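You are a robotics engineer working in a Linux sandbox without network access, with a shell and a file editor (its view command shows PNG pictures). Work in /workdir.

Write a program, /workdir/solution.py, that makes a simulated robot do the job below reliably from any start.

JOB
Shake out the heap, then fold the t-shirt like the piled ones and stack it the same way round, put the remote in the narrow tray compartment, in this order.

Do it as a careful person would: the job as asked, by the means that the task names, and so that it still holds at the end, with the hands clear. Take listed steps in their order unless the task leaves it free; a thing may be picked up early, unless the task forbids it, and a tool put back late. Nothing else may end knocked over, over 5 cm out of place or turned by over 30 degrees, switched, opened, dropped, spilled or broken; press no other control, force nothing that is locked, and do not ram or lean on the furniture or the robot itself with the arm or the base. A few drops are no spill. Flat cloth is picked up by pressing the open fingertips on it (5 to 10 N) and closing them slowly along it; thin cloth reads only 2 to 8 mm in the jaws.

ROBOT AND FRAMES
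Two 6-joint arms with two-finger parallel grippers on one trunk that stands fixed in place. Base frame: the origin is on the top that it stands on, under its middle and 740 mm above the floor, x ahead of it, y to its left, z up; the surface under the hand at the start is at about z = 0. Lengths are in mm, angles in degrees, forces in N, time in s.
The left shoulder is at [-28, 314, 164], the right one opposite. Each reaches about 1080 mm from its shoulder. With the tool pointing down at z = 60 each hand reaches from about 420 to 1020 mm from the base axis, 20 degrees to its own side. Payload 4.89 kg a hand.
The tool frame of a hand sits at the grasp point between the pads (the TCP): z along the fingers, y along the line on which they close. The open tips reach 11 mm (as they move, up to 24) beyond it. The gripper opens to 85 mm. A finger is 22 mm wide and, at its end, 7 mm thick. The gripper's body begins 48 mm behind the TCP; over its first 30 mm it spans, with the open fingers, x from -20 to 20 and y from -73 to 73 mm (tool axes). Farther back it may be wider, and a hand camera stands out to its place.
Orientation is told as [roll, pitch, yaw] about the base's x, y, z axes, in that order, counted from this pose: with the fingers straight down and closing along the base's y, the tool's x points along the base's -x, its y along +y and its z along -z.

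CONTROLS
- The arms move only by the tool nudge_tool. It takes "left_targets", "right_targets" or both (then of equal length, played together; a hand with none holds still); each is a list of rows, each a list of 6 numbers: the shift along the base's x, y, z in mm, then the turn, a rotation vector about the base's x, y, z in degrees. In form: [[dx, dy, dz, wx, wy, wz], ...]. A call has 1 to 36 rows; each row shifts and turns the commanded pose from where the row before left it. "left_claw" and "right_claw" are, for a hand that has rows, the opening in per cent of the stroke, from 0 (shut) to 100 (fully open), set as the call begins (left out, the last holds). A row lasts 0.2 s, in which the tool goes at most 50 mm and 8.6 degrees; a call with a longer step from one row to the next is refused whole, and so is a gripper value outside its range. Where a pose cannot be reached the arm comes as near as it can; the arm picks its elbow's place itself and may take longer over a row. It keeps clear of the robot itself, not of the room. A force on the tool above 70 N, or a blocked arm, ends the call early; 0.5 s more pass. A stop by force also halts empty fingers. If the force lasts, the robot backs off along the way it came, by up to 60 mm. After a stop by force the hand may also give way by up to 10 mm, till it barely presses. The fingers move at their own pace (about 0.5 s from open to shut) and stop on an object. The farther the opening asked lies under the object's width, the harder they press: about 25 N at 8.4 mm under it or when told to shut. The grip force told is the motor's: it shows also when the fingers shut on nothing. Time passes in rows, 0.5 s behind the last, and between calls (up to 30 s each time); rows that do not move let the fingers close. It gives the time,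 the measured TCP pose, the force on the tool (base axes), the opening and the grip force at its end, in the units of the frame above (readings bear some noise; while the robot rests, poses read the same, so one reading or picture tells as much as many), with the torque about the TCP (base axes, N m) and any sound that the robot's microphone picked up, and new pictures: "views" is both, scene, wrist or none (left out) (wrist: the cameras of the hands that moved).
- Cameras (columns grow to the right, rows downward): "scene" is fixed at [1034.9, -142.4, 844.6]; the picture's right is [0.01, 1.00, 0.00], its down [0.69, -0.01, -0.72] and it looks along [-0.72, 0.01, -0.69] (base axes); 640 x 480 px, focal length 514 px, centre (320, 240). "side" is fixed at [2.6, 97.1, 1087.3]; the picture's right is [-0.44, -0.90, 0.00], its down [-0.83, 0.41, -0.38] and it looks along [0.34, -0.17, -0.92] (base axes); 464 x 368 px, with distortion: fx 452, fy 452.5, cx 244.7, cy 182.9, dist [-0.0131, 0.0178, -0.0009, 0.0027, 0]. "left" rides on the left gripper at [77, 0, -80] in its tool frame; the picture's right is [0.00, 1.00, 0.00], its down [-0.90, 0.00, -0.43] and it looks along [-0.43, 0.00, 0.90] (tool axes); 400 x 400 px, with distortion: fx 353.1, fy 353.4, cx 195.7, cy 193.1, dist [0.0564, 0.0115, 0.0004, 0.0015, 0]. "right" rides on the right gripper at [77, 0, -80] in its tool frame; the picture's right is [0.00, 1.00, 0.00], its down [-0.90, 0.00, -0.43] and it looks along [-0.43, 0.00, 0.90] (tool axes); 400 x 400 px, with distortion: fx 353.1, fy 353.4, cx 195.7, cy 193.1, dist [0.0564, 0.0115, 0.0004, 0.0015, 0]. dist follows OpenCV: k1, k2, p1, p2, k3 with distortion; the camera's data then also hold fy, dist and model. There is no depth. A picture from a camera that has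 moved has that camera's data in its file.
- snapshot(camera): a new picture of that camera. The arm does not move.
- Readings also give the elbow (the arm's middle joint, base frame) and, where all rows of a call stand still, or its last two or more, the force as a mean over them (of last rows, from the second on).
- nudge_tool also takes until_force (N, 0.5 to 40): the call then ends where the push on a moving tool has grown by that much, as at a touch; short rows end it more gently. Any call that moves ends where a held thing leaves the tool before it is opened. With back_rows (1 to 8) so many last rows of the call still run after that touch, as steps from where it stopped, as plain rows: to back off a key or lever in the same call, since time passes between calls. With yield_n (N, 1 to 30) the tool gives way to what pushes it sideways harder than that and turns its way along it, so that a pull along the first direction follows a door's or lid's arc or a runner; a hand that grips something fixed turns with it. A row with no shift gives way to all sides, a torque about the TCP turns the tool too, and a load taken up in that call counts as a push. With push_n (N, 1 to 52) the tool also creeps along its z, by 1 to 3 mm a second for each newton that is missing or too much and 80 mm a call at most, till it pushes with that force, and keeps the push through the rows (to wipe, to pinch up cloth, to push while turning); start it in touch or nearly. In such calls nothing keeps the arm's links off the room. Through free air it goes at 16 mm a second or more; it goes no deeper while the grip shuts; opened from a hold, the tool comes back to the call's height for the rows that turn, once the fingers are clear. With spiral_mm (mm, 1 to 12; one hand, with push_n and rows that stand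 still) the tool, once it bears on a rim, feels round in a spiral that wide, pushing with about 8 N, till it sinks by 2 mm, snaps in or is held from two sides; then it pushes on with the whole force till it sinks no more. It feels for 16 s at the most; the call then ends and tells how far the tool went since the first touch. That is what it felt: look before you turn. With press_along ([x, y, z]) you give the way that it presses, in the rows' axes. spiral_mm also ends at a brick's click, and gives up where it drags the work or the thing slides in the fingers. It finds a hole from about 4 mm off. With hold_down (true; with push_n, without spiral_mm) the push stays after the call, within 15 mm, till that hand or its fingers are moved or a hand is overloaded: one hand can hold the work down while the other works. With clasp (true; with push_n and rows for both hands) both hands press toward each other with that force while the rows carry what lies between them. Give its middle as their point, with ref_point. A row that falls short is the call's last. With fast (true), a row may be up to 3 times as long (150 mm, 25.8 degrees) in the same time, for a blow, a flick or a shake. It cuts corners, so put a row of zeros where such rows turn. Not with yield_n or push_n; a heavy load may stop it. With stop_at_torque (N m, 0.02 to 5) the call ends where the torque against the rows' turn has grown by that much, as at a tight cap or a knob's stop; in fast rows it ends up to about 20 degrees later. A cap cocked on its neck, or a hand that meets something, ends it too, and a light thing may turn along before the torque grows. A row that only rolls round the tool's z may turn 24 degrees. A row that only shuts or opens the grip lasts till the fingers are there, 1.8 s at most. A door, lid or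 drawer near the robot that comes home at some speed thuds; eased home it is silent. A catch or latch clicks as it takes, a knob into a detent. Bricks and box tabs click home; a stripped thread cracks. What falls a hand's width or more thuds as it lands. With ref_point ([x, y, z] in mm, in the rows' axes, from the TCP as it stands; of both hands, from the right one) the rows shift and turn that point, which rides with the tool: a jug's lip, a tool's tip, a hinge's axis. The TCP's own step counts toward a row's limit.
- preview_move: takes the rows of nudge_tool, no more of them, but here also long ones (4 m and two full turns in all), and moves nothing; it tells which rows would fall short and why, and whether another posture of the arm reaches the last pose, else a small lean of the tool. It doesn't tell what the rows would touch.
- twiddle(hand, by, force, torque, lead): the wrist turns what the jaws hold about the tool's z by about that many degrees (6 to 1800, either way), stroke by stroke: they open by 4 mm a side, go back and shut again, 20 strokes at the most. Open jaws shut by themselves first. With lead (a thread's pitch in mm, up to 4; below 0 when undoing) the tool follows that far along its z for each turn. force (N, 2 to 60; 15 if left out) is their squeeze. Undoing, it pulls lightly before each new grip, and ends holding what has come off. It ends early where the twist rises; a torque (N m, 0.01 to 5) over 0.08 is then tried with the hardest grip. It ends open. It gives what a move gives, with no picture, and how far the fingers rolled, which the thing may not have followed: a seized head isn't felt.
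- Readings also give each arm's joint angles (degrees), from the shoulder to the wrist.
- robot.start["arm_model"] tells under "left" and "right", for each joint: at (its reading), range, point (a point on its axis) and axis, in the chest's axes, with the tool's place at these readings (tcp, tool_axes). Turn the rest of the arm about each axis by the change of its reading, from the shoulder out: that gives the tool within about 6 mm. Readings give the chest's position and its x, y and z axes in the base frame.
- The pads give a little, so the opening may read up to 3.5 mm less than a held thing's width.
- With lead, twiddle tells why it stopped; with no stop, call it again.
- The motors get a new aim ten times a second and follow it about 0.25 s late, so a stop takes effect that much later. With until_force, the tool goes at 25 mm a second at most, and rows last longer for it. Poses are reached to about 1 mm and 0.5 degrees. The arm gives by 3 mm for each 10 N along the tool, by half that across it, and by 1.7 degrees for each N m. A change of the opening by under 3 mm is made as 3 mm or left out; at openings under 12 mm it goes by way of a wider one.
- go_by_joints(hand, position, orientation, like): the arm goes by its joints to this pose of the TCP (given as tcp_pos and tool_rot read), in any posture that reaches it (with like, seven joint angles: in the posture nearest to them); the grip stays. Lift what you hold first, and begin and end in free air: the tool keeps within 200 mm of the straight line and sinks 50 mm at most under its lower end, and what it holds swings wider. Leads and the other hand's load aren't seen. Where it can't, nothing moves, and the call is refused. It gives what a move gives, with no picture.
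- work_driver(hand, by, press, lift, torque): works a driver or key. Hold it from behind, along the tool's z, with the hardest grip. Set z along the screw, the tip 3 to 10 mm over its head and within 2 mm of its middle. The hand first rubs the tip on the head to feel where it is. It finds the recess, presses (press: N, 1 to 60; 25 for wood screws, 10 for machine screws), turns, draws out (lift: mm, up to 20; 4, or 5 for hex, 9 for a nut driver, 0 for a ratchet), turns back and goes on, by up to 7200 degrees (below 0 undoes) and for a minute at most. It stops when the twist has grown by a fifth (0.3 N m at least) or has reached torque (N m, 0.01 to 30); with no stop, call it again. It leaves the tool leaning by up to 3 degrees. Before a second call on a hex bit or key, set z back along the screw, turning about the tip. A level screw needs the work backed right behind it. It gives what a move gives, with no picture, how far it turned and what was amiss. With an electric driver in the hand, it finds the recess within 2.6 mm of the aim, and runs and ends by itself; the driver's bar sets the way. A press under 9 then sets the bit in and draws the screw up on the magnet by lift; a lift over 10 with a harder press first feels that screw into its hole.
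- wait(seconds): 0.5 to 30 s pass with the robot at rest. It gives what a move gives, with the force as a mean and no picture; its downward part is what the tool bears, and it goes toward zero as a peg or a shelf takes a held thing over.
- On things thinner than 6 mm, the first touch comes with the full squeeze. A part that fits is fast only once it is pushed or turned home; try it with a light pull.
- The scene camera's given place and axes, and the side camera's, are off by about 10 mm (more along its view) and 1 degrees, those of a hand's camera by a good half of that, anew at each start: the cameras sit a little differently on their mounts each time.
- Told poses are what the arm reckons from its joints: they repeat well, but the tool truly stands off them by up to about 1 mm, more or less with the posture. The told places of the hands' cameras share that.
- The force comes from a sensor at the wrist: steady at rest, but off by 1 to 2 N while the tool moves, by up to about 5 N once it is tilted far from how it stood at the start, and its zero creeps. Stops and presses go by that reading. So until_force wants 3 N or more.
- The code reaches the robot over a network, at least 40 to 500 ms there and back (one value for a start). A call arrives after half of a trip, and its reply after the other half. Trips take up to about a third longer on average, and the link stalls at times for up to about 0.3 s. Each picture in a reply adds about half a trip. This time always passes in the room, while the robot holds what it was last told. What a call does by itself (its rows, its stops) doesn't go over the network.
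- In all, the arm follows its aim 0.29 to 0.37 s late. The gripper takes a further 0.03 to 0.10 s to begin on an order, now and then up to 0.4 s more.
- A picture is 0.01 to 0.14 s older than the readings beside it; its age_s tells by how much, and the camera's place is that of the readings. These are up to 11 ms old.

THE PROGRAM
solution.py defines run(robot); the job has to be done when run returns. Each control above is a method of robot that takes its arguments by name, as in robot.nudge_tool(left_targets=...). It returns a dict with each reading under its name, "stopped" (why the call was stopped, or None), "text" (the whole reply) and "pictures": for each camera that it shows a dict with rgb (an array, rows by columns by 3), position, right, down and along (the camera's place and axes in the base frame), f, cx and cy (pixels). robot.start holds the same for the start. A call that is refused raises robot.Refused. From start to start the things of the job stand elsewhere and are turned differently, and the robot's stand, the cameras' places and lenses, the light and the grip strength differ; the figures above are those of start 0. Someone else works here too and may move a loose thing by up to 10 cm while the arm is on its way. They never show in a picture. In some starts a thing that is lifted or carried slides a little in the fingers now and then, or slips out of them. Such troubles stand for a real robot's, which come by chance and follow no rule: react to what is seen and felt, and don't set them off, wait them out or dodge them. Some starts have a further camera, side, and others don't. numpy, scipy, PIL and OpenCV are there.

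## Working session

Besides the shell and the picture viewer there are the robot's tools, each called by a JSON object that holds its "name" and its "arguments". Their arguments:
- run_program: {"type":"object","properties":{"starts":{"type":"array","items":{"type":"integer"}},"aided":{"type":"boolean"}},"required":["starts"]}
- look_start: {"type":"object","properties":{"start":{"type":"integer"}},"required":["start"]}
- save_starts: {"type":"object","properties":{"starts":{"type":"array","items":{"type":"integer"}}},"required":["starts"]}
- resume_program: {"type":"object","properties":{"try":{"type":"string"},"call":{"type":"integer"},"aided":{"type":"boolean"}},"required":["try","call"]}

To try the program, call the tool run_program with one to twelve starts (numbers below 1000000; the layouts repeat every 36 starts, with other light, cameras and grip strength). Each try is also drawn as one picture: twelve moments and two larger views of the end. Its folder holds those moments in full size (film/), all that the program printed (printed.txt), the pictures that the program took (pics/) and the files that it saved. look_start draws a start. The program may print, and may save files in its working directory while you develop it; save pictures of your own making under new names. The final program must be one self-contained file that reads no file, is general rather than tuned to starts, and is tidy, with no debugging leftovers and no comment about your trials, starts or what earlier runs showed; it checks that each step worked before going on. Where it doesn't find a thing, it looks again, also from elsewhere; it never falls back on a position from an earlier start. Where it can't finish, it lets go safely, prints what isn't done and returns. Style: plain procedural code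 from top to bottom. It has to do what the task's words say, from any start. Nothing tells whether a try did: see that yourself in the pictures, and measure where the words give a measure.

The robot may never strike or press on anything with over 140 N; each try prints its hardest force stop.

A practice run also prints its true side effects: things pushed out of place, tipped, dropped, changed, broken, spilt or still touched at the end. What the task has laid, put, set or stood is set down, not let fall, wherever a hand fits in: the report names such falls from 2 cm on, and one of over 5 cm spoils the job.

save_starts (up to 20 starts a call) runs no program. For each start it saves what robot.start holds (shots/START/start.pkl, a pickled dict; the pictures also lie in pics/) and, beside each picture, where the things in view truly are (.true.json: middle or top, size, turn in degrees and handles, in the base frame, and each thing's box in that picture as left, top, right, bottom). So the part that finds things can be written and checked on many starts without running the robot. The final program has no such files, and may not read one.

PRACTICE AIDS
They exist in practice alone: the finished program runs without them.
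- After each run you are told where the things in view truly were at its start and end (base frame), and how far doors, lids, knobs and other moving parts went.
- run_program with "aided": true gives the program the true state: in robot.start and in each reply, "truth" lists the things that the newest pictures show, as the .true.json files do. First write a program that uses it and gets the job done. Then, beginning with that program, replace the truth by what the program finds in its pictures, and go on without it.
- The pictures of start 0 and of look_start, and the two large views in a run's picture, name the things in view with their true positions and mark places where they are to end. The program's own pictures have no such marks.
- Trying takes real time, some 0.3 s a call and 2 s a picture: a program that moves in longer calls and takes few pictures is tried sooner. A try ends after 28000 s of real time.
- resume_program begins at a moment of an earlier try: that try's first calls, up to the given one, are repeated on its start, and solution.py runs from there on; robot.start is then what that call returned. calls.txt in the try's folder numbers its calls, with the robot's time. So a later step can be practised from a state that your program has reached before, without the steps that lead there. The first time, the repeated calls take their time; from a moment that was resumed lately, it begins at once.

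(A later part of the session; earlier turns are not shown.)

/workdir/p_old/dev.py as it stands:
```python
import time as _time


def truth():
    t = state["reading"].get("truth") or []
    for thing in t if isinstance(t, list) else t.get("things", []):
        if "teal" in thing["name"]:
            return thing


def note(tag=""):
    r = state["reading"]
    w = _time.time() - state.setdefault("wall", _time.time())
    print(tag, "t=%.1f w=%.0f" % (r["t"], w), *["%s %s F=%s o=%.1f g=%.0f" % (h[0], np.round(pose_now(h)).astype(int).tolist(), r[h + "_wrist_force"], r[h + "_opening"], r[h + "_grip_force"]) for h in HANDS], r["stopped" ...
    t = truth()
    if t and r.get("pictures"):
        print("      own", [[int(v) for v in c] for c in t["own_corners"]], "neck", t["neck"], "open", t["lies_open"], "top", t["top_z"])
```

```bash
cd /workdir; cat p/40_eyes.py p/50_shapes.py
```

```text
# ---------------------------------------------------------------- the cameras
# Pictures from the hand cameras are redrawn as maps of a level plane, rows along x and columns along y.

CELL = 2.0
GRID = np.stack(np.meshgrid(np.arange(-60, 700, CELL), np.arange(-760, 580, CELL), indexing="ij"), axis=-1)
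VIEW_HEIGHT = 585.0
WORK_VIEW = ("right", (425, -165))
VIEWS = {"left": [("left", xy) for xy in ((390, 260), (400, 60), (300, 360), (450, 420))],
         "right": [("right", xy) for xy in ((440, -430), (425, -165), (300, -540), (400, -20))]}
PILE_TOP, REMOTE_TOP, TRAY_TOP = 46.0, 25.0, 24.0
REMOTE_SIZE, TRAY_SIZE = np.array([110.0, 40.0]), np.array([350.0, 235.0])
COMPARTMENT_SIZE, COMPARTMENT_OFFSET = np.array([70.0, 220.0]), 135.0


def take_picture(hand, xy, height=VIEW_HEIGHT, yaw=0.0):
    """A picture from above xy, or None if the arm cannot get there. The camera looks straight down."""
    other = HANDS[hand == "left"]
    view = pose_at(np.array(xy) + 26 * heading(yaw), height - 127, yaw, 25 * heading(yaw))
    try:
        travel({hand: view, other: PARKED[other]}, {hand: 85.0})
    except Setback:
        return None
    return dict(rest([hand], views="wrist")["pictures"][hand], hand=hand)


def camera_of(picture, mount=None):
    """The camera's place and axes, corrected for how it sits on its mount."""
    mount = state["mount"][picture["hand"]] if mount is None else mount
    axes = np.c_[picture["right"], picture["down"], picture["along"]]
    return picture["position"] + axes @ mount[:3], axes @ Rotation.from_rotvec(mount[3:], degrees=True).as_matrix()


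def colours_at(picture, points, z):
    """The picture's colours at an array of points on the level z; NaN where it does not show them."""
    place, axes = camera_of(picture)
    rays = (np.dstack([points, np.full(points.shape[:2], z)]) - place) @ axes
    x, y = np.moveaxis(np.clip(rays[..., :2] / np.maximum(rays[..., 2:], 1), -0.9, 0.9), -1, 0)
    k1, k2, p1, p2, k3 = picture.get("dist", np.zeros(5))
    square = x * x + y * y
    radial = 1 + square * (k1 + square * (k2 + square * k3))
    columns = picture["cx"] + picture["f"] * (x * radial + 2 * p1 * x * y + p2 * (square + 2 * x * x))
    rows = picture["cy"] + picture.get("fy", picture["f"]) * (y * radial + 2 * p2 * x * y + p1 * (square + 2 * y * y))
    rgb = cv2.GaussianBlur(np.asarray(picture["rgb"], np.float32), (3, 3), 0.7)
    return cv2.remap(rgb, columns.astype(np.float32), rows.astype(np.float32), cv2.INTER_LINEAR,
                     borderValue=(np.nan,) * 3)


def patches(mask, seeds, colours, least_area):
    """The filled patches of a mask that hold seeds, largest first, each with whether all of it is in view."""
    unseen = cv2.dilate(np.isnan(colours[..., 0]).astype(np.uint8), np.ones((5, 5))) > 0
    clean = cv2.morphologyEx(mask.astype(np.uint8), cv2.MORPH_OPEN, np.ones((2, 2)), anchor=(0, 0))
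    clean = np.roll(clean, (1, 1), axis=(0, 1)) & mask
    found = []
    for contour in sorted(cv2.findContours(clean, cv2.RETR_EXTERNAL, cv2.CHAIN_APPROX_NONE)[0], key=cv2.contourArea)[::-1]:
        if cv2.contourArea(contour) * CELL ** 2 < least_area:
            break
        patch = cv2.drawContours(np.zeros_like(clean), [contour], -1, 1, -1) > 0
        if seeds[patch].mean() > 0.25:
            found.append((patch, not unseen[patch].any()))
    return found


def cloth_patches(picture, z, allowed=True):
    """The patches of teal cloth, each with its white print and whether all of it is in view."""
    colours = colours_at(picture, GRID, z)
    red, green, blue = np.moveaxis(colours, -1, 0)
    teal = (green - red) / (green + red + 20) * (blue > 0.75 * green) * (blue < 1.4 * green) * allowed
    found = []
    for patch, whole in patches(teal > 0.14, teal > 0.24, colours, 2500):
        inner = cv2.erode(patch.astype(np.uint8), np.ones((5, 5))) > 0
        tint = min(1.06, np.median(blue[patch] / green[patch].clip(1)))
        white = inner & (red > 2.2 * np.median(red[patch]) + 10) & (blue > 0.85 * tint * red) & (teal < 0.14)
        found.append((patch, white, whole))
    return found


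def remote_in(picture):
    """The cells of the yellow remote, if all of it shows."""
    colours = colours_at(picture, GRID, REMOTE_TOP / 2)
    red, green, blue = np.moveaxis(colours, -1, 0)
    yellow = (1 - (blue + 3) / (red + 3)) * (green > 0.6 * red) * (red > 35)
    for level in (0.55, 0.49, 0.43):
        for patch, whole in patches(yellow > level, yellow > level + 0.07, colours, 2500):
            hull = cv2.convexHull(np.argwhere(patch)[:, ::-1].astype(np.int32))
            cells = GRID[cv2.fillConvexPoly(np.zeros(patch.shape, np.uint8), hull, 1) > 0]
            if whole and np.abs(box_around(cells)[1] - REMOTE_SIZE - 4).max() < 13:
                return cells
    return None


def pile_in(picture, z=PILE_TOP):
    """The cells of the pile and of the largest blot of its print, if all of the pile shows."""
    for patch, white, whole in sorted(cloth_patches(picture, z), key=lambda found: -found[1].sum()):
        blots = cv2.morphologyEx(white.astype(np.uint8), cv2.MORPH_OPEN, cv2.getStructuringElement(cv2.MORPH_ELLIPSE, (17, 17)))
        count, labels, stats, _ = cv2.connectedComponentsWithStats(blots)
        if whole and count > 1 and patch.sum() > 0.75 * box_around(GRID[patch])[1].prod() / CELL ** 2:
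            return GRID[patch], GRID[labels == 1 + stats[1:, cv2.CC_STAT_AREA].argmax()]
    return None


def stack_in(picture):
    """The cells of the cloth that lies where the pile is, and of its print, in the pile's frame."""
    for patch, white, whole in cloth_patches(picture, PILE_TOP + 12):
        if whole and beyond_box(GRID[patch], state["pile"], state["pile size"]).min() < -50:
            return local(GRID[patch], state["pile"]), local(GRID[white], state["pile"])
    return None


def pile_views():
    return ([("left", state["pile"][:2] + (85, 0))] if "pile" in state else []) + VIEWS["left"]


def search(views, finder, name):
    """Looks from one view after another until the finder has something; gives that and the picture."""
    for view in views * 2:
        picture = take_picture(*view)
        found = None if picture is None else finder(picture)
        if found is not None:
            return found, picture
    raise Setback("the %s is nowhere to be seen" % name)


def landmark_in(picture):
    """A well-defined point for each camera: the middle of the pile's print, or of the remote."""
    if picture["hand"] == "left":
        found = pile_in(picture)
        return None if found is None else np.r_[found[1].mean(0), PILE_TOP]
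    cells = remote_in(picture)
    return None if cells is None else np.r_[cells.mean(0), REMOTE_TOP / 2]


def landmark_misfits(mount, sightings):
    """How far the places of one landmark in several pictures disagree, with the camera mounted so."""
    spots = []
    for picture, ray, z in sightings:
        place, axes = camera_of(picture, mount)
        spots.append(place[:2] + (axes @ ray)[:2] * (z - place[2]) / (axes @ ray)[2])
    return np.r_[(spots - np.mean(spots, axis=0)).ravel() / 0.7, mount / [4, 4, 4, 0.5, 0.5, 0.5]]


def calibrate(hand):
    """Finds how the hand's camera sits on its mount, from views of one landmark from several sides."""
    views = [(570, -80, 30, 70), (570, 0, 40, -150), (570, 0, 40, 150), (570, 80, 30, -70), (410, 80, 10, 10), (400, 0, 10, 0)]
    for _ in range(3):
        mark, _ = search(VIEWS[hand], landmark_in, "pile" if hand == "left" else "remote")
        sightings = []
        for height, yaw, ahead, aside in views:
            xy = placed((ahead, -SIDE[hand] * aside), np.r_[mark[:2], -SIDE[hand] * yaw])
            picture = take_picture(hand, xy, height, -SIDE[hand] * yaw)
            point = None if picture is None else landmark_in(picture)
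            if point is not None:
                place, axes = camera_of(picture)
                sightings.append((picture, (point - place) @ axes, point[2]))
        if len(sightings) >= 4:
            fit = least_squares(landmark_misfits, np.zeros(6), args=(sightings,))
            if np.abs(fit.fun).max() < 5:
                state["mount"][hand] = fit.x
                return


def rim_contrast(picture, frames):
    """For each frame, how much brighter it is just outside a tray lying there than on its rim."""
    edge = np.linspace(-0.42, 0.42, 14)
    ring = np.vstack([np.c_[edge, np.full(14, side / 2)][:, ::order] for side in (-1, 1) for order in (-1, 1)])
    outward = np.trunc(2 * ring)
    inside, outside = (np.log(colours_at(picture, np.array([placed(ring * TRAY_SIZE + step * outward, frame) for frame in frames]),
                                         TRAY_TOP)[..., 0] + 8) for step in (-3, 3))
    return np.nan_to_num(outside - inside).mean(axis=1)


def find_tray():
    """Looks at the tray, and notes where it and its narrow compartment are. Gives the pile's frame and size,
    and the picture. The pile's frame points from its collar to its fold; the print lies toward the fold."""
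    (_, blot), picture = search(pile_views(), pile_in, "pile")
    pile, size = box_around(pile_in(picture, PILE_TOP - 12)[0])
    pile[2] = wrapped(pile[2] + 180 * (local(blot.mean(0), pile)[0] < 0))
    before = state.get("tray", pile)[2]
    tray = np.r_[pile[:2], before + wrapped(pile[2] - before, 90)]
    for reach, count in (((52, 24, 6), (27, 13, 9)), ((4, 4, 1.5), (9, 9, 7))):
        steps = np.stack(np.meshgrid(*map(np.linspace, -np.array(reach), reach, count)), axis=-1).reshape(-1, 3)
        frames = np.c_[placed(steps[:, :2], tray), tray[2] + steps[:, 2]]
        tray = frames[rim_contrast(picture, frames).argmax()]
    free_end = -np.sign(local(pile[:2], tray)[0])
    state.update(tray=tray, compartment=np.r_[placed((free_end * COMPARTMENT_OFFSET, 0), tray), tray[2]])
    return pile, size, picture


def find_pile():
    """Notes how the bare pile lies, and where its print is."""
    state["pile"], state["pile size"], picture = find_tray()
    state["print"] = stack_in(picture)[1]


def look_at_shirt(z=4.0):
    """The loose shirt from above: its cells, its outline, and the area of print that shows."""
    allowed = beyond_box(GRID, state["pile"], state["pile size"]) > 12
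    views = [WORK_VIEW] + VIEWS["right"]
    shirt = None
    for _ in range(len(views)):
        picture = take_picture(*views.pop(0))
        if picture is None:
            continue
        remote = remote_in(picture)
        if remote is not None:
            state["remote"] = box_around(remote)[0]
        shift = (GRID - camera_of(picture)[0][:2]) * PILE_TOP / VIEW_HEIGHT
        found = cloth_patches(picture, z, allowed & (beyond_box(GRID - shift, state["pile"], state["pile size"]) > 12))
        if found:
            patch, white, whole = found[0]
            rim = patch & (cv2.erode(patch.astype(np.uint8), np.ones((3, 3))) == 0)
            again = shirt is not None
            shirt = {"cells": GRID[patch], "outline": GRID[rim], "patch": patch, "print": white.sum() * CELL ** 2}
            if whole or again:
                break
            middle = (shirt["cells"].min(0) + shirt["cells"].max(0)) / 2
            views.insert(0, ("right", np.clip(middle + (50, 0), (330, -520), (460, -20))))
    if shirt is None:
        raise Setback("the shirt is nowhere to be seen")
    return shirt


# ---------------------------------------------------------------- the shirt's shape
# The shirt's frame has its origin in the middle of the hem and points to the collar.

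HALF_WIDTH, LENGTH, SPAN = 157.0, 420.0, 476.0
TAPER = 10.0
EDGES = np.array([(u, side * v) for side in (1, -1) for u, v in np.vstack([
    np.linspace((60, HALF_WIDTH), (225, HALF_WIDTH), 18), np.linspace((386, 122), (409, 64), 10)])])
COLLAR = np.array([(u, side * v) for side in (1, -1) for u, v in ((-15, 76), (-12, 68), (-7, 60), (0, 52), (-4, 45),
                                                                  (-9, 37), (-13, 25), (-15, 10))])
HEM_BEARINGS = {"hem and sleeve": -90, "sleeve and hem": 90}


def find_hem(shirt):
    """The frame in which the outline is most like a hem between two side seams, and how like (up to 1)."""
    coarse = cv2.resize(shirt["patch"].astype(np.float32), None, fx=0.5, fy=0.5, interpolation=cv2.INTER_AREA)
    offsets = np.stack(np.meshgrid(*[np.arange(-60, 61) * 2 * CELL] * 2, indexing="ij"), axis=-1)
    best = -1, None
    expected = HEM_BEARINGS.get(state["last hold"])
    for angle in range(-180, 180, 4) if expected is None else range(expected - 40, expected + 41, 4):
        u, v = np.moveaxis(local(offsets, np.array([0, 0, angle])), -1, 0)
        outside = np.where(u < 125, np.maximum(-u, np.abs(v) - HALF_WIDTH), np.inf)
        inner, outer = np.abs(outside + 22) < 14, np.abs(outside - 22) < 14
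        likeness = cv2.filter2D(coarse, -1, inner / inner.sum() - outer / outer.sum(), borderType=cv2.BORDER_CONSTANT)
        if likeness.max() > best[0]:
            row, column = np.unravel_index(likeness.argmax(), likeness.shape)
            best = likeness.max(), np.r_[GRID[2 * row, 2 * column], angle]
    return best[1], best[0]


def pinchable(shirt):
    """The cells of cloth where open fingers find bare table around them."""
    cells = shirt["cells"]
    free = (cells[:, 0] < TABLE_FRONT - 17) & (cells[:, 0] > 135) & (cells[:, 1] > -660)
    free &= beyond_box(cells, state["tray"], TRAY_SIZE) > 28
    free &= beyond_box(cells, state["remote"], REMOTE_SIZE) > 28
    if not free.any():
        raise Setback("the shirt lies where it cannot be pinched")
    return cells[free]


def corner_spot(cells, worth):
    """A place to pinch, just inside the cell that is worth most."""
    return cells[np.linalg.norm(cells - cells[worth.argmax()], axis=1) < 25].mean(0)


def spot_near(cells, tip):
    return corner_spot(cells, -np.linalg.norm(cells - tip, axis=1))


def hem_spot(cells, frame, side):
    u, v = local(cells, frame).T
    return corner_spot(cells, side * v - u - 2 * np.maximum(0, u - 110))


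def sleeve_spot(cells, frame, side):
    u, v = local(cells, frame).T
    return corner_spot(cells, side * v + 0.1 * u - 2 * np.maximum(0, np.abs(u - 320) - 70))


def sleeve_reach(shirt, frame, side):
    u, v = local(shirt["outline"], frame).T
    return np.max(side * v, where=np.abs(u - 320) < 90, initial=0)


def farthest_ends(cells):
    hull = cv2.convexHull(cells.astype(np.float32))[:, 0]
    lengths = np.linalg.norm(hull[:, None] - hull, axis=2)
    return hull[list(np.unravel_index(lengths.argmax(), lengths.shape))].astype(float)


def find_collar(shirt, frame):
    """The middle between the collar's tips."""
    u, v = local(shirt["outline"], frame).T
    steps = np.stack(np.meshgrid(np.arange(-18, 13, 1.5), np.arange(-45, 46, 1.5)), axis=-1).reshape(-1, 2)
    places = placed(steps + (np.max(u, where=np.abs(v) < 80, initial=0), 0), frame)
    outline = cKDTree(shirt["outline"])
    misfits = [np.minimum(outline.query(places[:, None] + placed(COLLAR, np.r_[0, 0, frame[2] + turn]))[0], 8).mean(axis=1)
               for turn in (-8, -4, 0, 4, 8)]
    return places[np.min(misfits, axis=0).argmin()]


def collar_frame(collar, angle):
    return np.r_[collar - LENGTH * heading(angle), angle]


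def edge_line(shirt, frame, side, begin=70.0, end=375.0):
    """How far from the axis a straight edge on this side lies, at the begin and at the end."""
    u, v = local(shirt["outline"], frame).T
    marks = np.linspace(begin, end, 12)
    reach = np.array([np.max(side * v, where=np.abs(u - mark) < 6, initial=-np.inf) for mark in marks])
    seen = np.isfinite(reach)
    if seen.sum() < 8:
        raise Setback("the shirt has lost its shape")
    return np.polyval(np.polyfit(marks[seen], reach[seen], 1), [begin, end])


def along_seams(shirt, frame):
    """The frame of the flat shirt: from midway between its side seams through its collar."""
    for _ in range(2):
        left, right = (edge_line(shirt, frame, side, 70, 190).mean() for side in (1, -1))
        collar = find_collar(shirt, frame)
        frame = collar_frame(collar, bearing(collar - placed((130, (left - right) / 2), frame)))
    return frame


def along_creases(shirt, frame, sides):
    """The frame of a shirt that is folded on these sides: along the creases, through the collar."""
    for _ in range(2):
        frame = collar_frame(find_collar(shirt, frame), frame[2])
        slopes = [side * (np.diff(edge_line(shirt, frame, side))[0] - TAPER) / 305 for side in sides]
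        frame = collar_frame(placed((LENGTH, 0), frame), frame[2] + np.degrees(np.arctan(np.mean(slopes))))
    return frame


def ready_to_fold(shirt, tries):
    """The shirt's frame if it lies flat and face down with its collar away from the robot, else None.
    The more tries it has taken, the less is asked of it."""
    frame, likeness = find_hem(shirt)
    if likeness < 0.85 or shirt["print"] > 400 or abs(wrapped(frame[2])) > 25:
        return None
    frame = along_seams(shirt, frame)
    misfit = np.percentile(cKDTree(shirt["outline"]).query(placed(EDGES, frame))[0], 88)
    cells = pinchable(shirt)
    hem = np.mean([local(hem_spot(cells, frame, side), frame)[0] for side in (1, -1)])
    sleeve = min(sleeve_reach(shirt, frame, side) for side in (1, -1))
    if misfit < 16 + 3 * tries and hem < 19 + 6 * tries and sleeve > 172 - 5 * tries:
        return frame
    return None


def ends_face_down(shirt, left, right):
    """Whether the shirt will lie face down after a hold by these places. What lies behind the hands turns over."""
    turns_over = local(shirt["cells"].mean(0), np.r_[right, bearing(left - right)])[1] > 0
    return turns_over == (shirt["print"] > 400), turns_over


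def open_holds(shirt, frame):
    """The holds for a shirt whose hem shows. Turning it over curls the edge between the hands, so that is
    done by a sleeve's very tip. A curled hem only comes straight when the shirt hangs by both sleeves."""
    hems, sleeves, hem_tips, sleeve_tips = (np.array([spot(cells, frame, side) for side in (1, -1)])
                                            for cells in (pinchable(shirt), shirt["cells"]) for spot in (hem_spot, sleeve_spot))
    hem_misses, sleeve_misses = (np.linalg.norm(miss, axis=1) / 12 for miss in (hems - hem_tips, sleeves - sleeve_tips))
    again = state["last hold"] == "hem"
    curled = again and local(find_collar(shirt, frame), frame)[0] < LENGTH - 18
    found = []
    for k in (0, 1):
        face_down, turns_over = ends_face_down(shirt, hems[k], hems[1 - k])
        more = 5.0 if turns_over or curled else 3.2 if not face_down else 2.5 * again
        found.append((hems[k], hems[1 - k], "hem", more + hem_misses.max()))
        face_down, _ = ends_face_down(shirt, sleeves[k], sleeves[1 - k])
        found.append((sleeves[k], sleeves[1 - k], "sleeves", 2.6 if face_down else 3.4))
        for left, right, kind in ((hems[k], sleeves[k], "hem and sleeve"), (sleeves[k], hems[k], "sleeve and hem")):
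            face_down, turns_over = ends_face_down(shirt, left, right)
            more = (1.9 if face_down and not curled else 5.0) - abs(local(sleeves[k], frame)[1]) / SPAN
            found.append((left, right, kind, more + hem_misses[k] + turns_over * sleeve_misses[k]))
    return found


def corner_holds(shirt):
    """The holds for a shirt that was laid down half open: what hung lowest is a corner, and
    the sharpest other tip at a side's length from it is most likely the next corner."""
    cells = pinchable(shirt)
    tips = cv2.approxPolyDP(cv2.convexHull(shirt["cells"].astype(np.float32)), 6, True)[:, 0].astype(float)
    spots = np.array([spot_near(cells, tip) for tip in tips])
    cover = (np.linalg.norm(shirt["cells"] - tips[:, None], axis=2) < 65).sum(1) * CELL ** 2 / (np.pi * 65 ** 2)
    promise = tips[:, 0] / 1700 - cover - np.linalg.norm(spots - tips, axis=1) / 900
    lowest = np.argmax(tips[:, 0] / 500 - cover)
    found = []
    for k, length in enumerate(np.linalg.norm(tips - tips[lowest], axis=1)):
        more = 1 + 10 * (promise.max() - promise[k]) + max(0, 280 - length) / 30 + max(0, length - 370) / 250
        for left, right in ((spots[k], spots[lowest]), (spots[lowest], spots[k])):
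            found.append((left, right, "corners", more + 0.4 * (not ends_face_down(shirt, left, right)[0])))
    return found


def possible_holds(shirt):
    """Pairs of places by which two hands may open the shirt further. Each comes as the spots for the left
    and the right hand, what kind of hold it is, and how many more holds it is likely to need."""
    frame, likeness = find_hem(shirt)
    area = len(shirt["cells"]) * CELL ** 2
    plain = likeness > (0.76 if state["last hold"] in HEM_BEARINGS else 0.87)
    if plain and area > (0.55 if likeness > 0.96 else 0.7) * 2 * HALF_WIDTH * LENGTH:
        return open_holds(shirt, frame)
    if state["last hold"] is not None and area > 0.48 * 2 * HALF_WIDTH * LENGTH:
        return corner_holds(shirt)
    cells = pinchable(shirt)
    ends = farthest_ends(cells)
    if np.linalg.norm(ends[1] - ends[0]) < 385 or state["last hold"] is not None:
        return []
    first, last = (spot_near(cells, end) for end in ends)
    return [(first, last, "ends", 3), (last, first, "ends", 3)]
```

```bash
cd /workdir; cat p/70_remote.py p/80_run.py p/dev.py mk.sh
```

```text
# ---------------------------------------------------------------- the remote

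def view_of(xy, height=VIEW_HEIGHT):
    return "left" if xy[1] > 0 else "right", xy, height


def find_remote():
    """Looks for the remote, then closer at it. Gives its frame."""
    known = [view_of(np.minimum(state["remote"][:2] + (30, 0), 460))] if "remote" in state else []
    cells, _ = search(known + VIEWS["right"] + VIEWS["left"], remote_in, "remote")
    picture = take_picture(*view_of(cells.mean(0) + (10, 0), 390))
    closer = None if picture is None else remote_in(picture)
    state["remote"] = box_around(cells if closer is None else closer)[0]
    return state["remote"]


def holds_remote():
    return state["shut"]["right"] and abs(opening("right") - REMOTE_SIZE[1]) < 7


def set_remote_down():
    here = pose_now("right")
    press_down({"right": pose_at(here, 3, here[3], here[4:])}, 4.0)
    rest(["right"], {"right": REMOTE_SIZE[1] + 7})
    move({"right": [shifted(pose_now("right"), z=130)]})


def move_remote(remote, goal):
    """Grips the remote by its sides, carries it low to the frame goal, and sets it down."""
    yaw = goal[2] + wrapped(remote[2] - goal[2], 180)
    on_tray = beyond_box(box_corners(remote, REMOTE_SIZE), state["tray"], TRAY_SIZE).min() < 0
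    grip = pose_at(remote, 14 if on_tray else 10, yaw, (0, 0))
    travel({"right": shifted(grip, z=45), "left": PARKED["left"]}, {"right": 62.0})
    press_down({"right": grip}, 6.0)
    rest(["right"], {"right": 0.0}, rows=2)
    if not holds_remote():
        release(["right"], 62.0)
        return
    before = placed((-min(215, np.linalg.norm((goal - remote)[:2]) / 2), 0), goal)
    heights = [46 if beyond_box(xy, state["tray"], TRAY_SIZE) < 85 else 22 for xy in (remote[:2], before, goal[:2])]
    way = [pose_at(remote, heights[0], yaw, (0, 0)), pose_at(before, max(heights[:2]), goal[2], (0, 0))]
    move({"right": way + [pose_at(xy, max(heights), goal[2], (0, 0)) for xy in (before, goal)]}, step=36)
    if not holds_remote():
        raise Setback("the remote slipped out of the hand")
    set_remote_down()
    state["remote"] = goal


def park_remote():
    """Makes room for the shirt."""
    move_remote(find_remote(), np.array([430.0, -570.0, 90.0]))
    find_remote()


def put_remote_away():
    for _ in range(6):
        find_tray()
        remote, compartment = find_remote(), state["compartment"]
        if beyond_box(box_corners(remote, REMOTE_SIZE), compartment, COMPARTMENT_SIZE).max() < 3:
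            return
        goal = compartment[:2] + 1.5 * unit(compartment[:2] - state["tray"][:2])
        move_remote(remote, np.r_[goal, (compartment[2] + 90) % 180])
    raise Setback("the remote would not go into its compartment")


# ---------------------------------------------------------------- the job

def let_go():
    """Lays down whatever the hands hold and takes them clear."""
    try:
        holding = [hand for hand in HANDS if holds(hand)]
        if holds_remote():
            set_remote_down()
        elif any(pose_now(hand)[2] > 70 for hand in holding):
            poses = {hand: pose_now(hand) for hand in holding}
            if len(holding) == 1:
                other = HANDS[holding[0] == "left"]
                travel({other: PARKED[other]})
            shift = (340, -170) - np.mean([pose[:2] for pose in poses.values()], axis=0)
            move({hand: [pose_at(pose[:2] + shift, z, pose[3]) for z in (max(pose[2], 300), 30)] for hand, pose in poses.items()})
    except Setback as setback:
        print("Could not lay the load down first:", setback)
    rest(HANDS, {hand: max(30.0, opening(hand) + 7) for hand in HANDS})
    play({hand: np.linspace(pose_now(hand), shifted(pose_now(hand), z=60 * (pose_now(hand)[2] < 200)), 3)[1:] for hand in HANDS})


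def prepare():
    for hand in HANDS:
        calibrate(hand)
    find_remote()
    find_pile()


def run(robot):
    state.update({"robot": robot, "reading": robot.start, "shut": dict.fromkeys(HANDS, False), "holds left": MOST_HOLDS,
                  "last hold": None, "failed pinches": [], "near pile": False, "flaws": [],
                  "mount": {hand: np.zeros(6) for hand in HANDS}})
    steps = [(prepare, "finding the things"), (do_shirt, "folding and stacking the shirt"),
             (put_remote_away, "putting the remote in the tray")]
    setbacks = 0
    while steps and setbacks < 12 and state["holds left"] >= 0:
        try:
            steps[0][0]()
            steps.pop(0)
        except (Setback, robot.Refused) as setback:
            print("Setback in %s: %s" % (steps[0][1], setback))
            setbacks += 1
            let_go()
    try:
        travel(PARKED)
    except (Setback, robot.Refused) as setback:
        print("The hands stay where they are:", setback)
    print("Not done: " + ", ".join(name for _, name in steps) if steps else "Done.")


# ==== development logging
import sys as _sys, time as _time, pickle as _pickle, traceback as _tb
_wall = _time.time()
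_n = [0]
MOST_HOLDS, MOST_STACKINGS = 22, 3
_print = print
_log = open("log.txt", "w")


def print(*a, **k):
    _print(*a, file=_log, flush=True, **k)
    if str(a[0]).startswith(("Setback", "Done", "Not done", "Could", "The hands", "RESULT")):
        _print(*a, **k)


def _truth(name="teal"):
    t = state["reading"].get("truth") or []
    return [x for x in (t if isinstance(t, list) else t.get("things", [])) if name in x["name"]]


def _r(a):
    return np.round(np.asarray(a, float), 0).astype(int).tolist()


def _note(tag):
    r = state["reading"]
    print("  %-14s c=%d t=%.0f w=%.0f" % (tag, _n[0], r["t"], _time.time() - _wall), *["%s %s F=%s o=%.1f g=%.0f" % (h[0], _r(pose_now(h)), _r(r[h + "_wrist_force"]), r[h + "_opening"], r[h + "_grip_force"]) for h in HANDS], (r.get("stopped") or "")[:40], sep=" | ")


def _wrap(name, after=None, before=None):
    inner = globals()[name]

    def outer(*a, **k):
        if before:
            before(*a, **k)
        out = inner(*a, **k)
        if after:
            after(out, *a, **k)
        return out
    globals()[name] = outer


def _after_look(shirt, *a):
    k = state["looks"] = state.get("looks", 0) + 1
    t = _truth()
    _note("LOOK %d" % k)
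    if t:
        print("      own", _r(t[0]["own_corners"]), "neck", _r(t[0]["neck"]), "open", t[0]["lies_open"], "top", t[0]["top_z"])
    print("      area %d print %d" % (len(shirt["cells"]) * 4, shirt["print"]))
    _pickle.dump({"picture": state["last picture"], "truth": t, "call": _n[0], "t": state["reading"]["t"], "state": {k: v for k, v in state.items() if k not in ("robot", "reading", "last picture")}}, open("look%02d.pkl" % k, "wb"))


def _after_tray(out):
    k = state["trays"] = state.get("trays", 0) + 1
    print("   TRAY c=%d pile" % _n[0], np.round(out[0], 1), np.round(out[1]), "tray", np.round(state["tray"], 1), "comp", np.round(state["compartment"], 1))
    print("      true", [(x["name"][:6], x.get("centre", x.get("top")), x.get("yaw")) for n in ("folded", "tray") for x in _truth(n)], [(x["centre"], x["corners"], x["neck"]) for x in _truth() if x["centre"][1] > 120])
    _pickle.dump({"picture": state["last picture"], "truth": _truth(""), "state": {k: v for k, v in state.items() if k not in ("robot", "reading", "last picture")}}, open("tray%02d.pkl" % k, "wb"))


def _count(robot):
    class Counted:
        Refused = robot.Refused
        start = robot.start

        def nudge_tool(self, **k):
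            _n[0] += 1
            r = robot.nudge_tool(**k)
            key = "".join(c for c in r["stopped"] or "" if not c.isdigit()).split(":", 1)[-1]
            new = key not in state.setdefault("stops", {""})
            state["stops"].add(key)
            if new or r["stopped"] and "until_force" not in k or "out of reach" in r["text"]:
                print("   !! c=%d" % _n[0], r["stopped"], [l for l in r["text"].split("\n") if "out of reach" in l], [(_r(r[h + "_tcp_pos"]), _r(r[h + "_wrist_force"])) for h in HANDS], [f.name for f in _tb.extract_stack()[-7:-1] if f.name != "outer"])
            return r

        def preview_move(self, **k):
            _n[0] += 1
            r = robot.preview_move(**k)
            if "fall short" in r["text"]:
                print("      preview:", r["text"][:130].replace("\n", " "))
            return r

        def snapshot(self, **k):
            _n[0] += 1
            return robot.snapshot(**k)
    return Counted()


_wrap("take_picture", lambda p, *a, **k: state.__setitem__("last picture", p))
_wrap("look_at_shirt", _after_look)
_wrap("find_tray", _after_tray)
_wrap("find_remote", lambda out: print("   REMOTE", np.round(out, 1), [(x["centre"], x["yaw"]) for x in _truth("remote")]))
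_wrap("least_squares", lambda fit, f, *a, **k: print("      calib n=%d max %.1f" % (len(k["args"][0]), np.abs(fit.fun).max()), np.round(fit.fun[:-6] * 0.7, 1)) if f is landmark_misfits else None)
_wrap("calibrate", lambda out, hand: (print("   MOUNT", hand, np.round(state["mount"][hand], 2)), _note("calibrated")))
_wrap("pinch", lambda ok, spots, *a: _note("pinch %s" % ok))
_wrap("pull_taut", lambda out, most: _note("taut %.0f" % hold_now()[2]), lambda most: _note("slack %.0f" % hold_now()[2]))
_wrap("release", None, lambda *a, **k: _note("release"))
_wrap("find_hem", lambda out, s: state.__setitem__("hem", (np.round(out[0]), round(float(out[1]), 2))))
_neck = lambda f: [_r(local(np.array(t["neck"][:2]), f)) for t in _truth()[:1]]
_wrap("along_seams", lambda f, s, *a: print("      SEAMS", np.round(f, 1), "misfit %.1f" % np.percentile(cKDTree(s["outline"]).query(placed(EDGES, f))[0], 88), "hem", [_r(local(hem_spot(pinchable(s), f, q), f)) for q in (1, -1)], "sleeves", [_r(sleeve_reach(s, f, q)) for q in (1, -1)], "neck", _neck(f)))
_wrap("along_creases", lambda f, s, _, sides: print("      CREASES", np.round(f, 1), [_r(edge_line(s, f, q)) for q in sides], "end", _r(local(s["outline"], f)[:, 0].min()), "neck", _neck(f)))
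_wrap("folded_frame", lambda o, s, *a: [print("      BUNDLE", np.round(f, 1), "size", _r(np.ptp(local(s["outline"], f), axis=0)), [_r(edge_line(s, f, q, 215, 375)) for q in (1, -1)], "neck", _neck(f)) for f in o[:1]])


def _after_flaw(out):
    k = state["stacks"] = state.get("stacks", 0) + 1
    cells, printed = stack_in(state["last picture"])
    print("RESULT flaw %.2f c=%d" % (out, _n[0]), "over", _r(np.r_[-cells.min(0), cells.max(0)] - np.tile(state["pile size"], 2) / 2), "print", len(printed), "of", len(state["print"]), "at", _r(printed.mean(0)) if len(printed) else None,
          [("corners", _r(local(np.array(x["corners"])[:, :2], state["pile"])), "neck", _r(local(np.array(x["neck"][:2]), state["pile"])), x["top_z"]) for x in _truth()])
    _pickle.dump({"picture": state["last picture"], "truth": _truth(""), "state": {k: v for k, v in state.items() if k not in ("robot", "reading", "last picture")}}, open("stack%02d.pkl" % k, "wb"))


_wrap("stack_flaw", _after_flaw)
_wrap("take_off_pile", None, lambda: _note("TAKE OFF"))
_wrap("choose_hold", lambda out, s: print("      hem", state["hem"], "HOLD", out and (out[1], _r(out[0]["left"][0]), _r(out[0]["right"][0]))))
_wrap("fold_side", None, lambda s, f, side, *a: print("   FOLD SIDE", side))
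_wrap("set_remote_down", None, lambda: _note("remote down"))
_wrap("let_go", None, lambda: (_note("let go"), print("      " + " < ".join(f.name for f in _tb.extract_tb(_sys.exc_info()[2])[::-1] if f.name != "outer"))))
_run = run


def run(robot):
    _run(_count(robot))
    _note("end")
#!/bin/bash
cd /workdir/p
if [ $# = 0 ]; then set -- [1-8]0_*.py dev.py; fi
if [ "$1" = final ]; then set -- [1-8]0_*.py; fi
cat "$@" > ../solution.py
```

```bash
cd /workdir; cat tools/sub.py; cat tools/policy.py; sed -i 's/found.append((left, right, kind, more + hem_misses\[k\] + turns_over \* sleeve_misses\[k\]))/found.append((left, right, kind, more + hem_misses[k] + turns_over * (sleeve_misses[k] + 2 * sideways)))/; s/^    again = state\["last hold"\] == "hem"$/    again, sideways = state["last hold"] == "hem", state["last hold"] in HEM_BEARINGS/' p/50_shapes.py; grep -n "sideways" p/50_shapes.py; ./mk.sh; python3 tools/policy.py runs/023_start43 runs/023_start68 2>&1 | tail -50
```

```text
def sub(f,*pairs):
    s=open(f).read()
    for a,b in zip(pairs[::2],pairs[1::2]):
        assert s.count(a)==1,(f,a,s.count(a))
        s=s.replace(a,b)
    open(f,'w').write(s)
def between(f,a,b,new):
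    s=open(f).read(); i=s.index(a); j=s.index(b,i) if b else len(s)
    open(f,'w').write(s[:i]+new+s[j:])
import sys,glob,pickle,re,numpy as np; sys.path.insert(0,'/workdir/tools')
from looks import S
from hist import shirt_of, looks
for r in sys.argv[1:]:
    for k,kind,sp,body in looks(r):
        if not kind: continue
        d=pickle.load(open(r+'/look%02d.pkl'%k,'rb')); sh=shirt_of(d)
        S['state']['reading']=READ if 'READ' in globals() else None
        S['pose_now']=lambda h:S['PARKED'][h].copy() if h=='left' else np.array([451,-165,458,0,25,0.])
        S['state']['failed pinches']=[]; S['in_reach']=lambda p:True
        fr,lk=S['find_hem'](sh)
        if lk<0.85 or sh["print"]<400 and abs(fr[2])<140: continue
        h=S['choose_hold'](sh)
        new=h and (h[1],'flip' if S['ends_face_down'](sh,h[0]['left'][0],h[0]['right'][0])[1] else '')
        old=(kind,'flip' if sp and S['ends_face_down'](sh,*sp)[1] else '')
        if lk>0.87 or old!=new and h: print(r[5:],k,'last',d['state']['last hold'],'lk %.2f ang %d print %d'%(lk,fr[2],sh['print']),old,'->',new, h and np.round(np.r_[h[0]['left'][0],h[0]['right'][0]]))
143:    again, sideways = state["last hold"] == "hem", state["last hold"] in HEM_BEARINGS
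155:            found.append((left, right, kind, more + hem_misses[k] + turns_over * (sleeve_misses[k] + 2 * sideways)))
023_start43 4 last corners lk 1.00 ang -180 print 0 ('hem and sleeve', '') -> ('hem and sleeve', '') [461. -68. 190.  40.]
023_start43 5 last hem and sleeve lk 1.00 ang -74 print 5324 ('hem', 'flip') -> ('hem', '') [479.  28. 197. -39.]
023_start43 18 last hem lk 1.00 ang -168 print 0 ('hem and sleeve', '') -> ('hem and sleeve', '') [497. -35. 167. -32.]
023_start68 4 last corners lk 1.00 ang -176 print 0 ('hem and sleeve', '') -> ('hem and sleeve', '') [455. -46. 179.  41.]
023_start68 5 last hem and sleeve lk 0.86 ang -82 print 440 ('hem', 'flip') -> ('sleeves', 'flip') [ 526. -231.  201. -353.]
023_start68 19 last sleeve and hem lk 0.98 ang 94 print 3520 ('hem', 'flip') -> ('sleeves', 'flip') [199.  10. 516. -68.]
023_start68 20 last sleeve and hem lk 0.98 ang 94 print 3548 ('hem', 'flip') -> ('sleeves', 'flip') [199.   7. 516. -68.]
023_start68 21 last sleeve and hem lk 0.98 ang 94 print 3540 ('sleeve and hem', '') -> ('sleeves', 'flip') [199.   7. 516. -68.]
023_start68 22 last sleeve and hem lk 0.97 ang 94 print 3516 ('hem', 'flip') -> ('sleeves', 'flip') [226.  15. 524.  -8.]
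```

```bash
cd /workdir; time python3 tools/mock.py 0 2/look06 2/look06 2/look07 2/look08 2/look09 2>&1 | tail -20; tail -5 /tmp/mock/log.txt
```

```text
  !! call 66 {'left table': (17, array([ 190., -108.,   23.]))}
  !! call 67 {'left table': (17, array([ 190., -108.,   23.]))}
RESULT flaw 1.14 c=88 over [-8, -4, -2, -4] print 1244 of 1243 at [37, -6] []
Setback in folding and stacking the shirt: the shirt is nowhere to be seen
Setback in folding and stacking the shirt: the shirt is nowhere to be seen
Setback in folding and stacking the shirt: the shirt is nowhere to be seen
Setback in folding and stacking the shirt: the shirt is nowhere to be seen
Setback in folding and stacking the shirt: the shirt is nowhere to be seen
Setback in folding and stacking the shirt: the shirt is nowhere to be seen
Setback in folding and stacking the shirt: the shirt is nowhere to be seen
Setback in folding and stacking the shirt: the shirt is nowhere to be seen
Setback in folding and stacking the shirt: the shirt is nowhere to be seen
Setback in folding and stacking the shirt: the shirt is nowhere to be seen
Setback in folding and stacking the shirt: the shirt is nowhere to be seen
Setback in folding and stacking the shirt: the shirt is nowhere to be seen
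Not done: folding and stacking the shirt, putting the remote in the tray
Setback in folding and stacking the shirt: the shirt is nowhere to be seen
  let go         c=232 t=419 w=13 | l [450, 470, 280, -20, 0, 0] F=[0, 0, 0] o=85.0 g=0 | r [426, -20, 458, 0, 25, 0] F=[0, 0, 0] o=85.0 g=0 | 
      look_at_shirt < shake_out < do_shirt < run
Not done: folding and stacking the shirt, putting the remote in the tray
  end            c=235 t=425 w=13 | l [450, 470, 280, -20, 0, 0] F=[0, 0, 0] o=85.0 g=0 | r [450, -480, 300, 40, 0, 0] F=[0, 0, 0] o=85.0 g=0 | 
real	0m13.724s
user	0m13.126s
sys	0m1.313s
```

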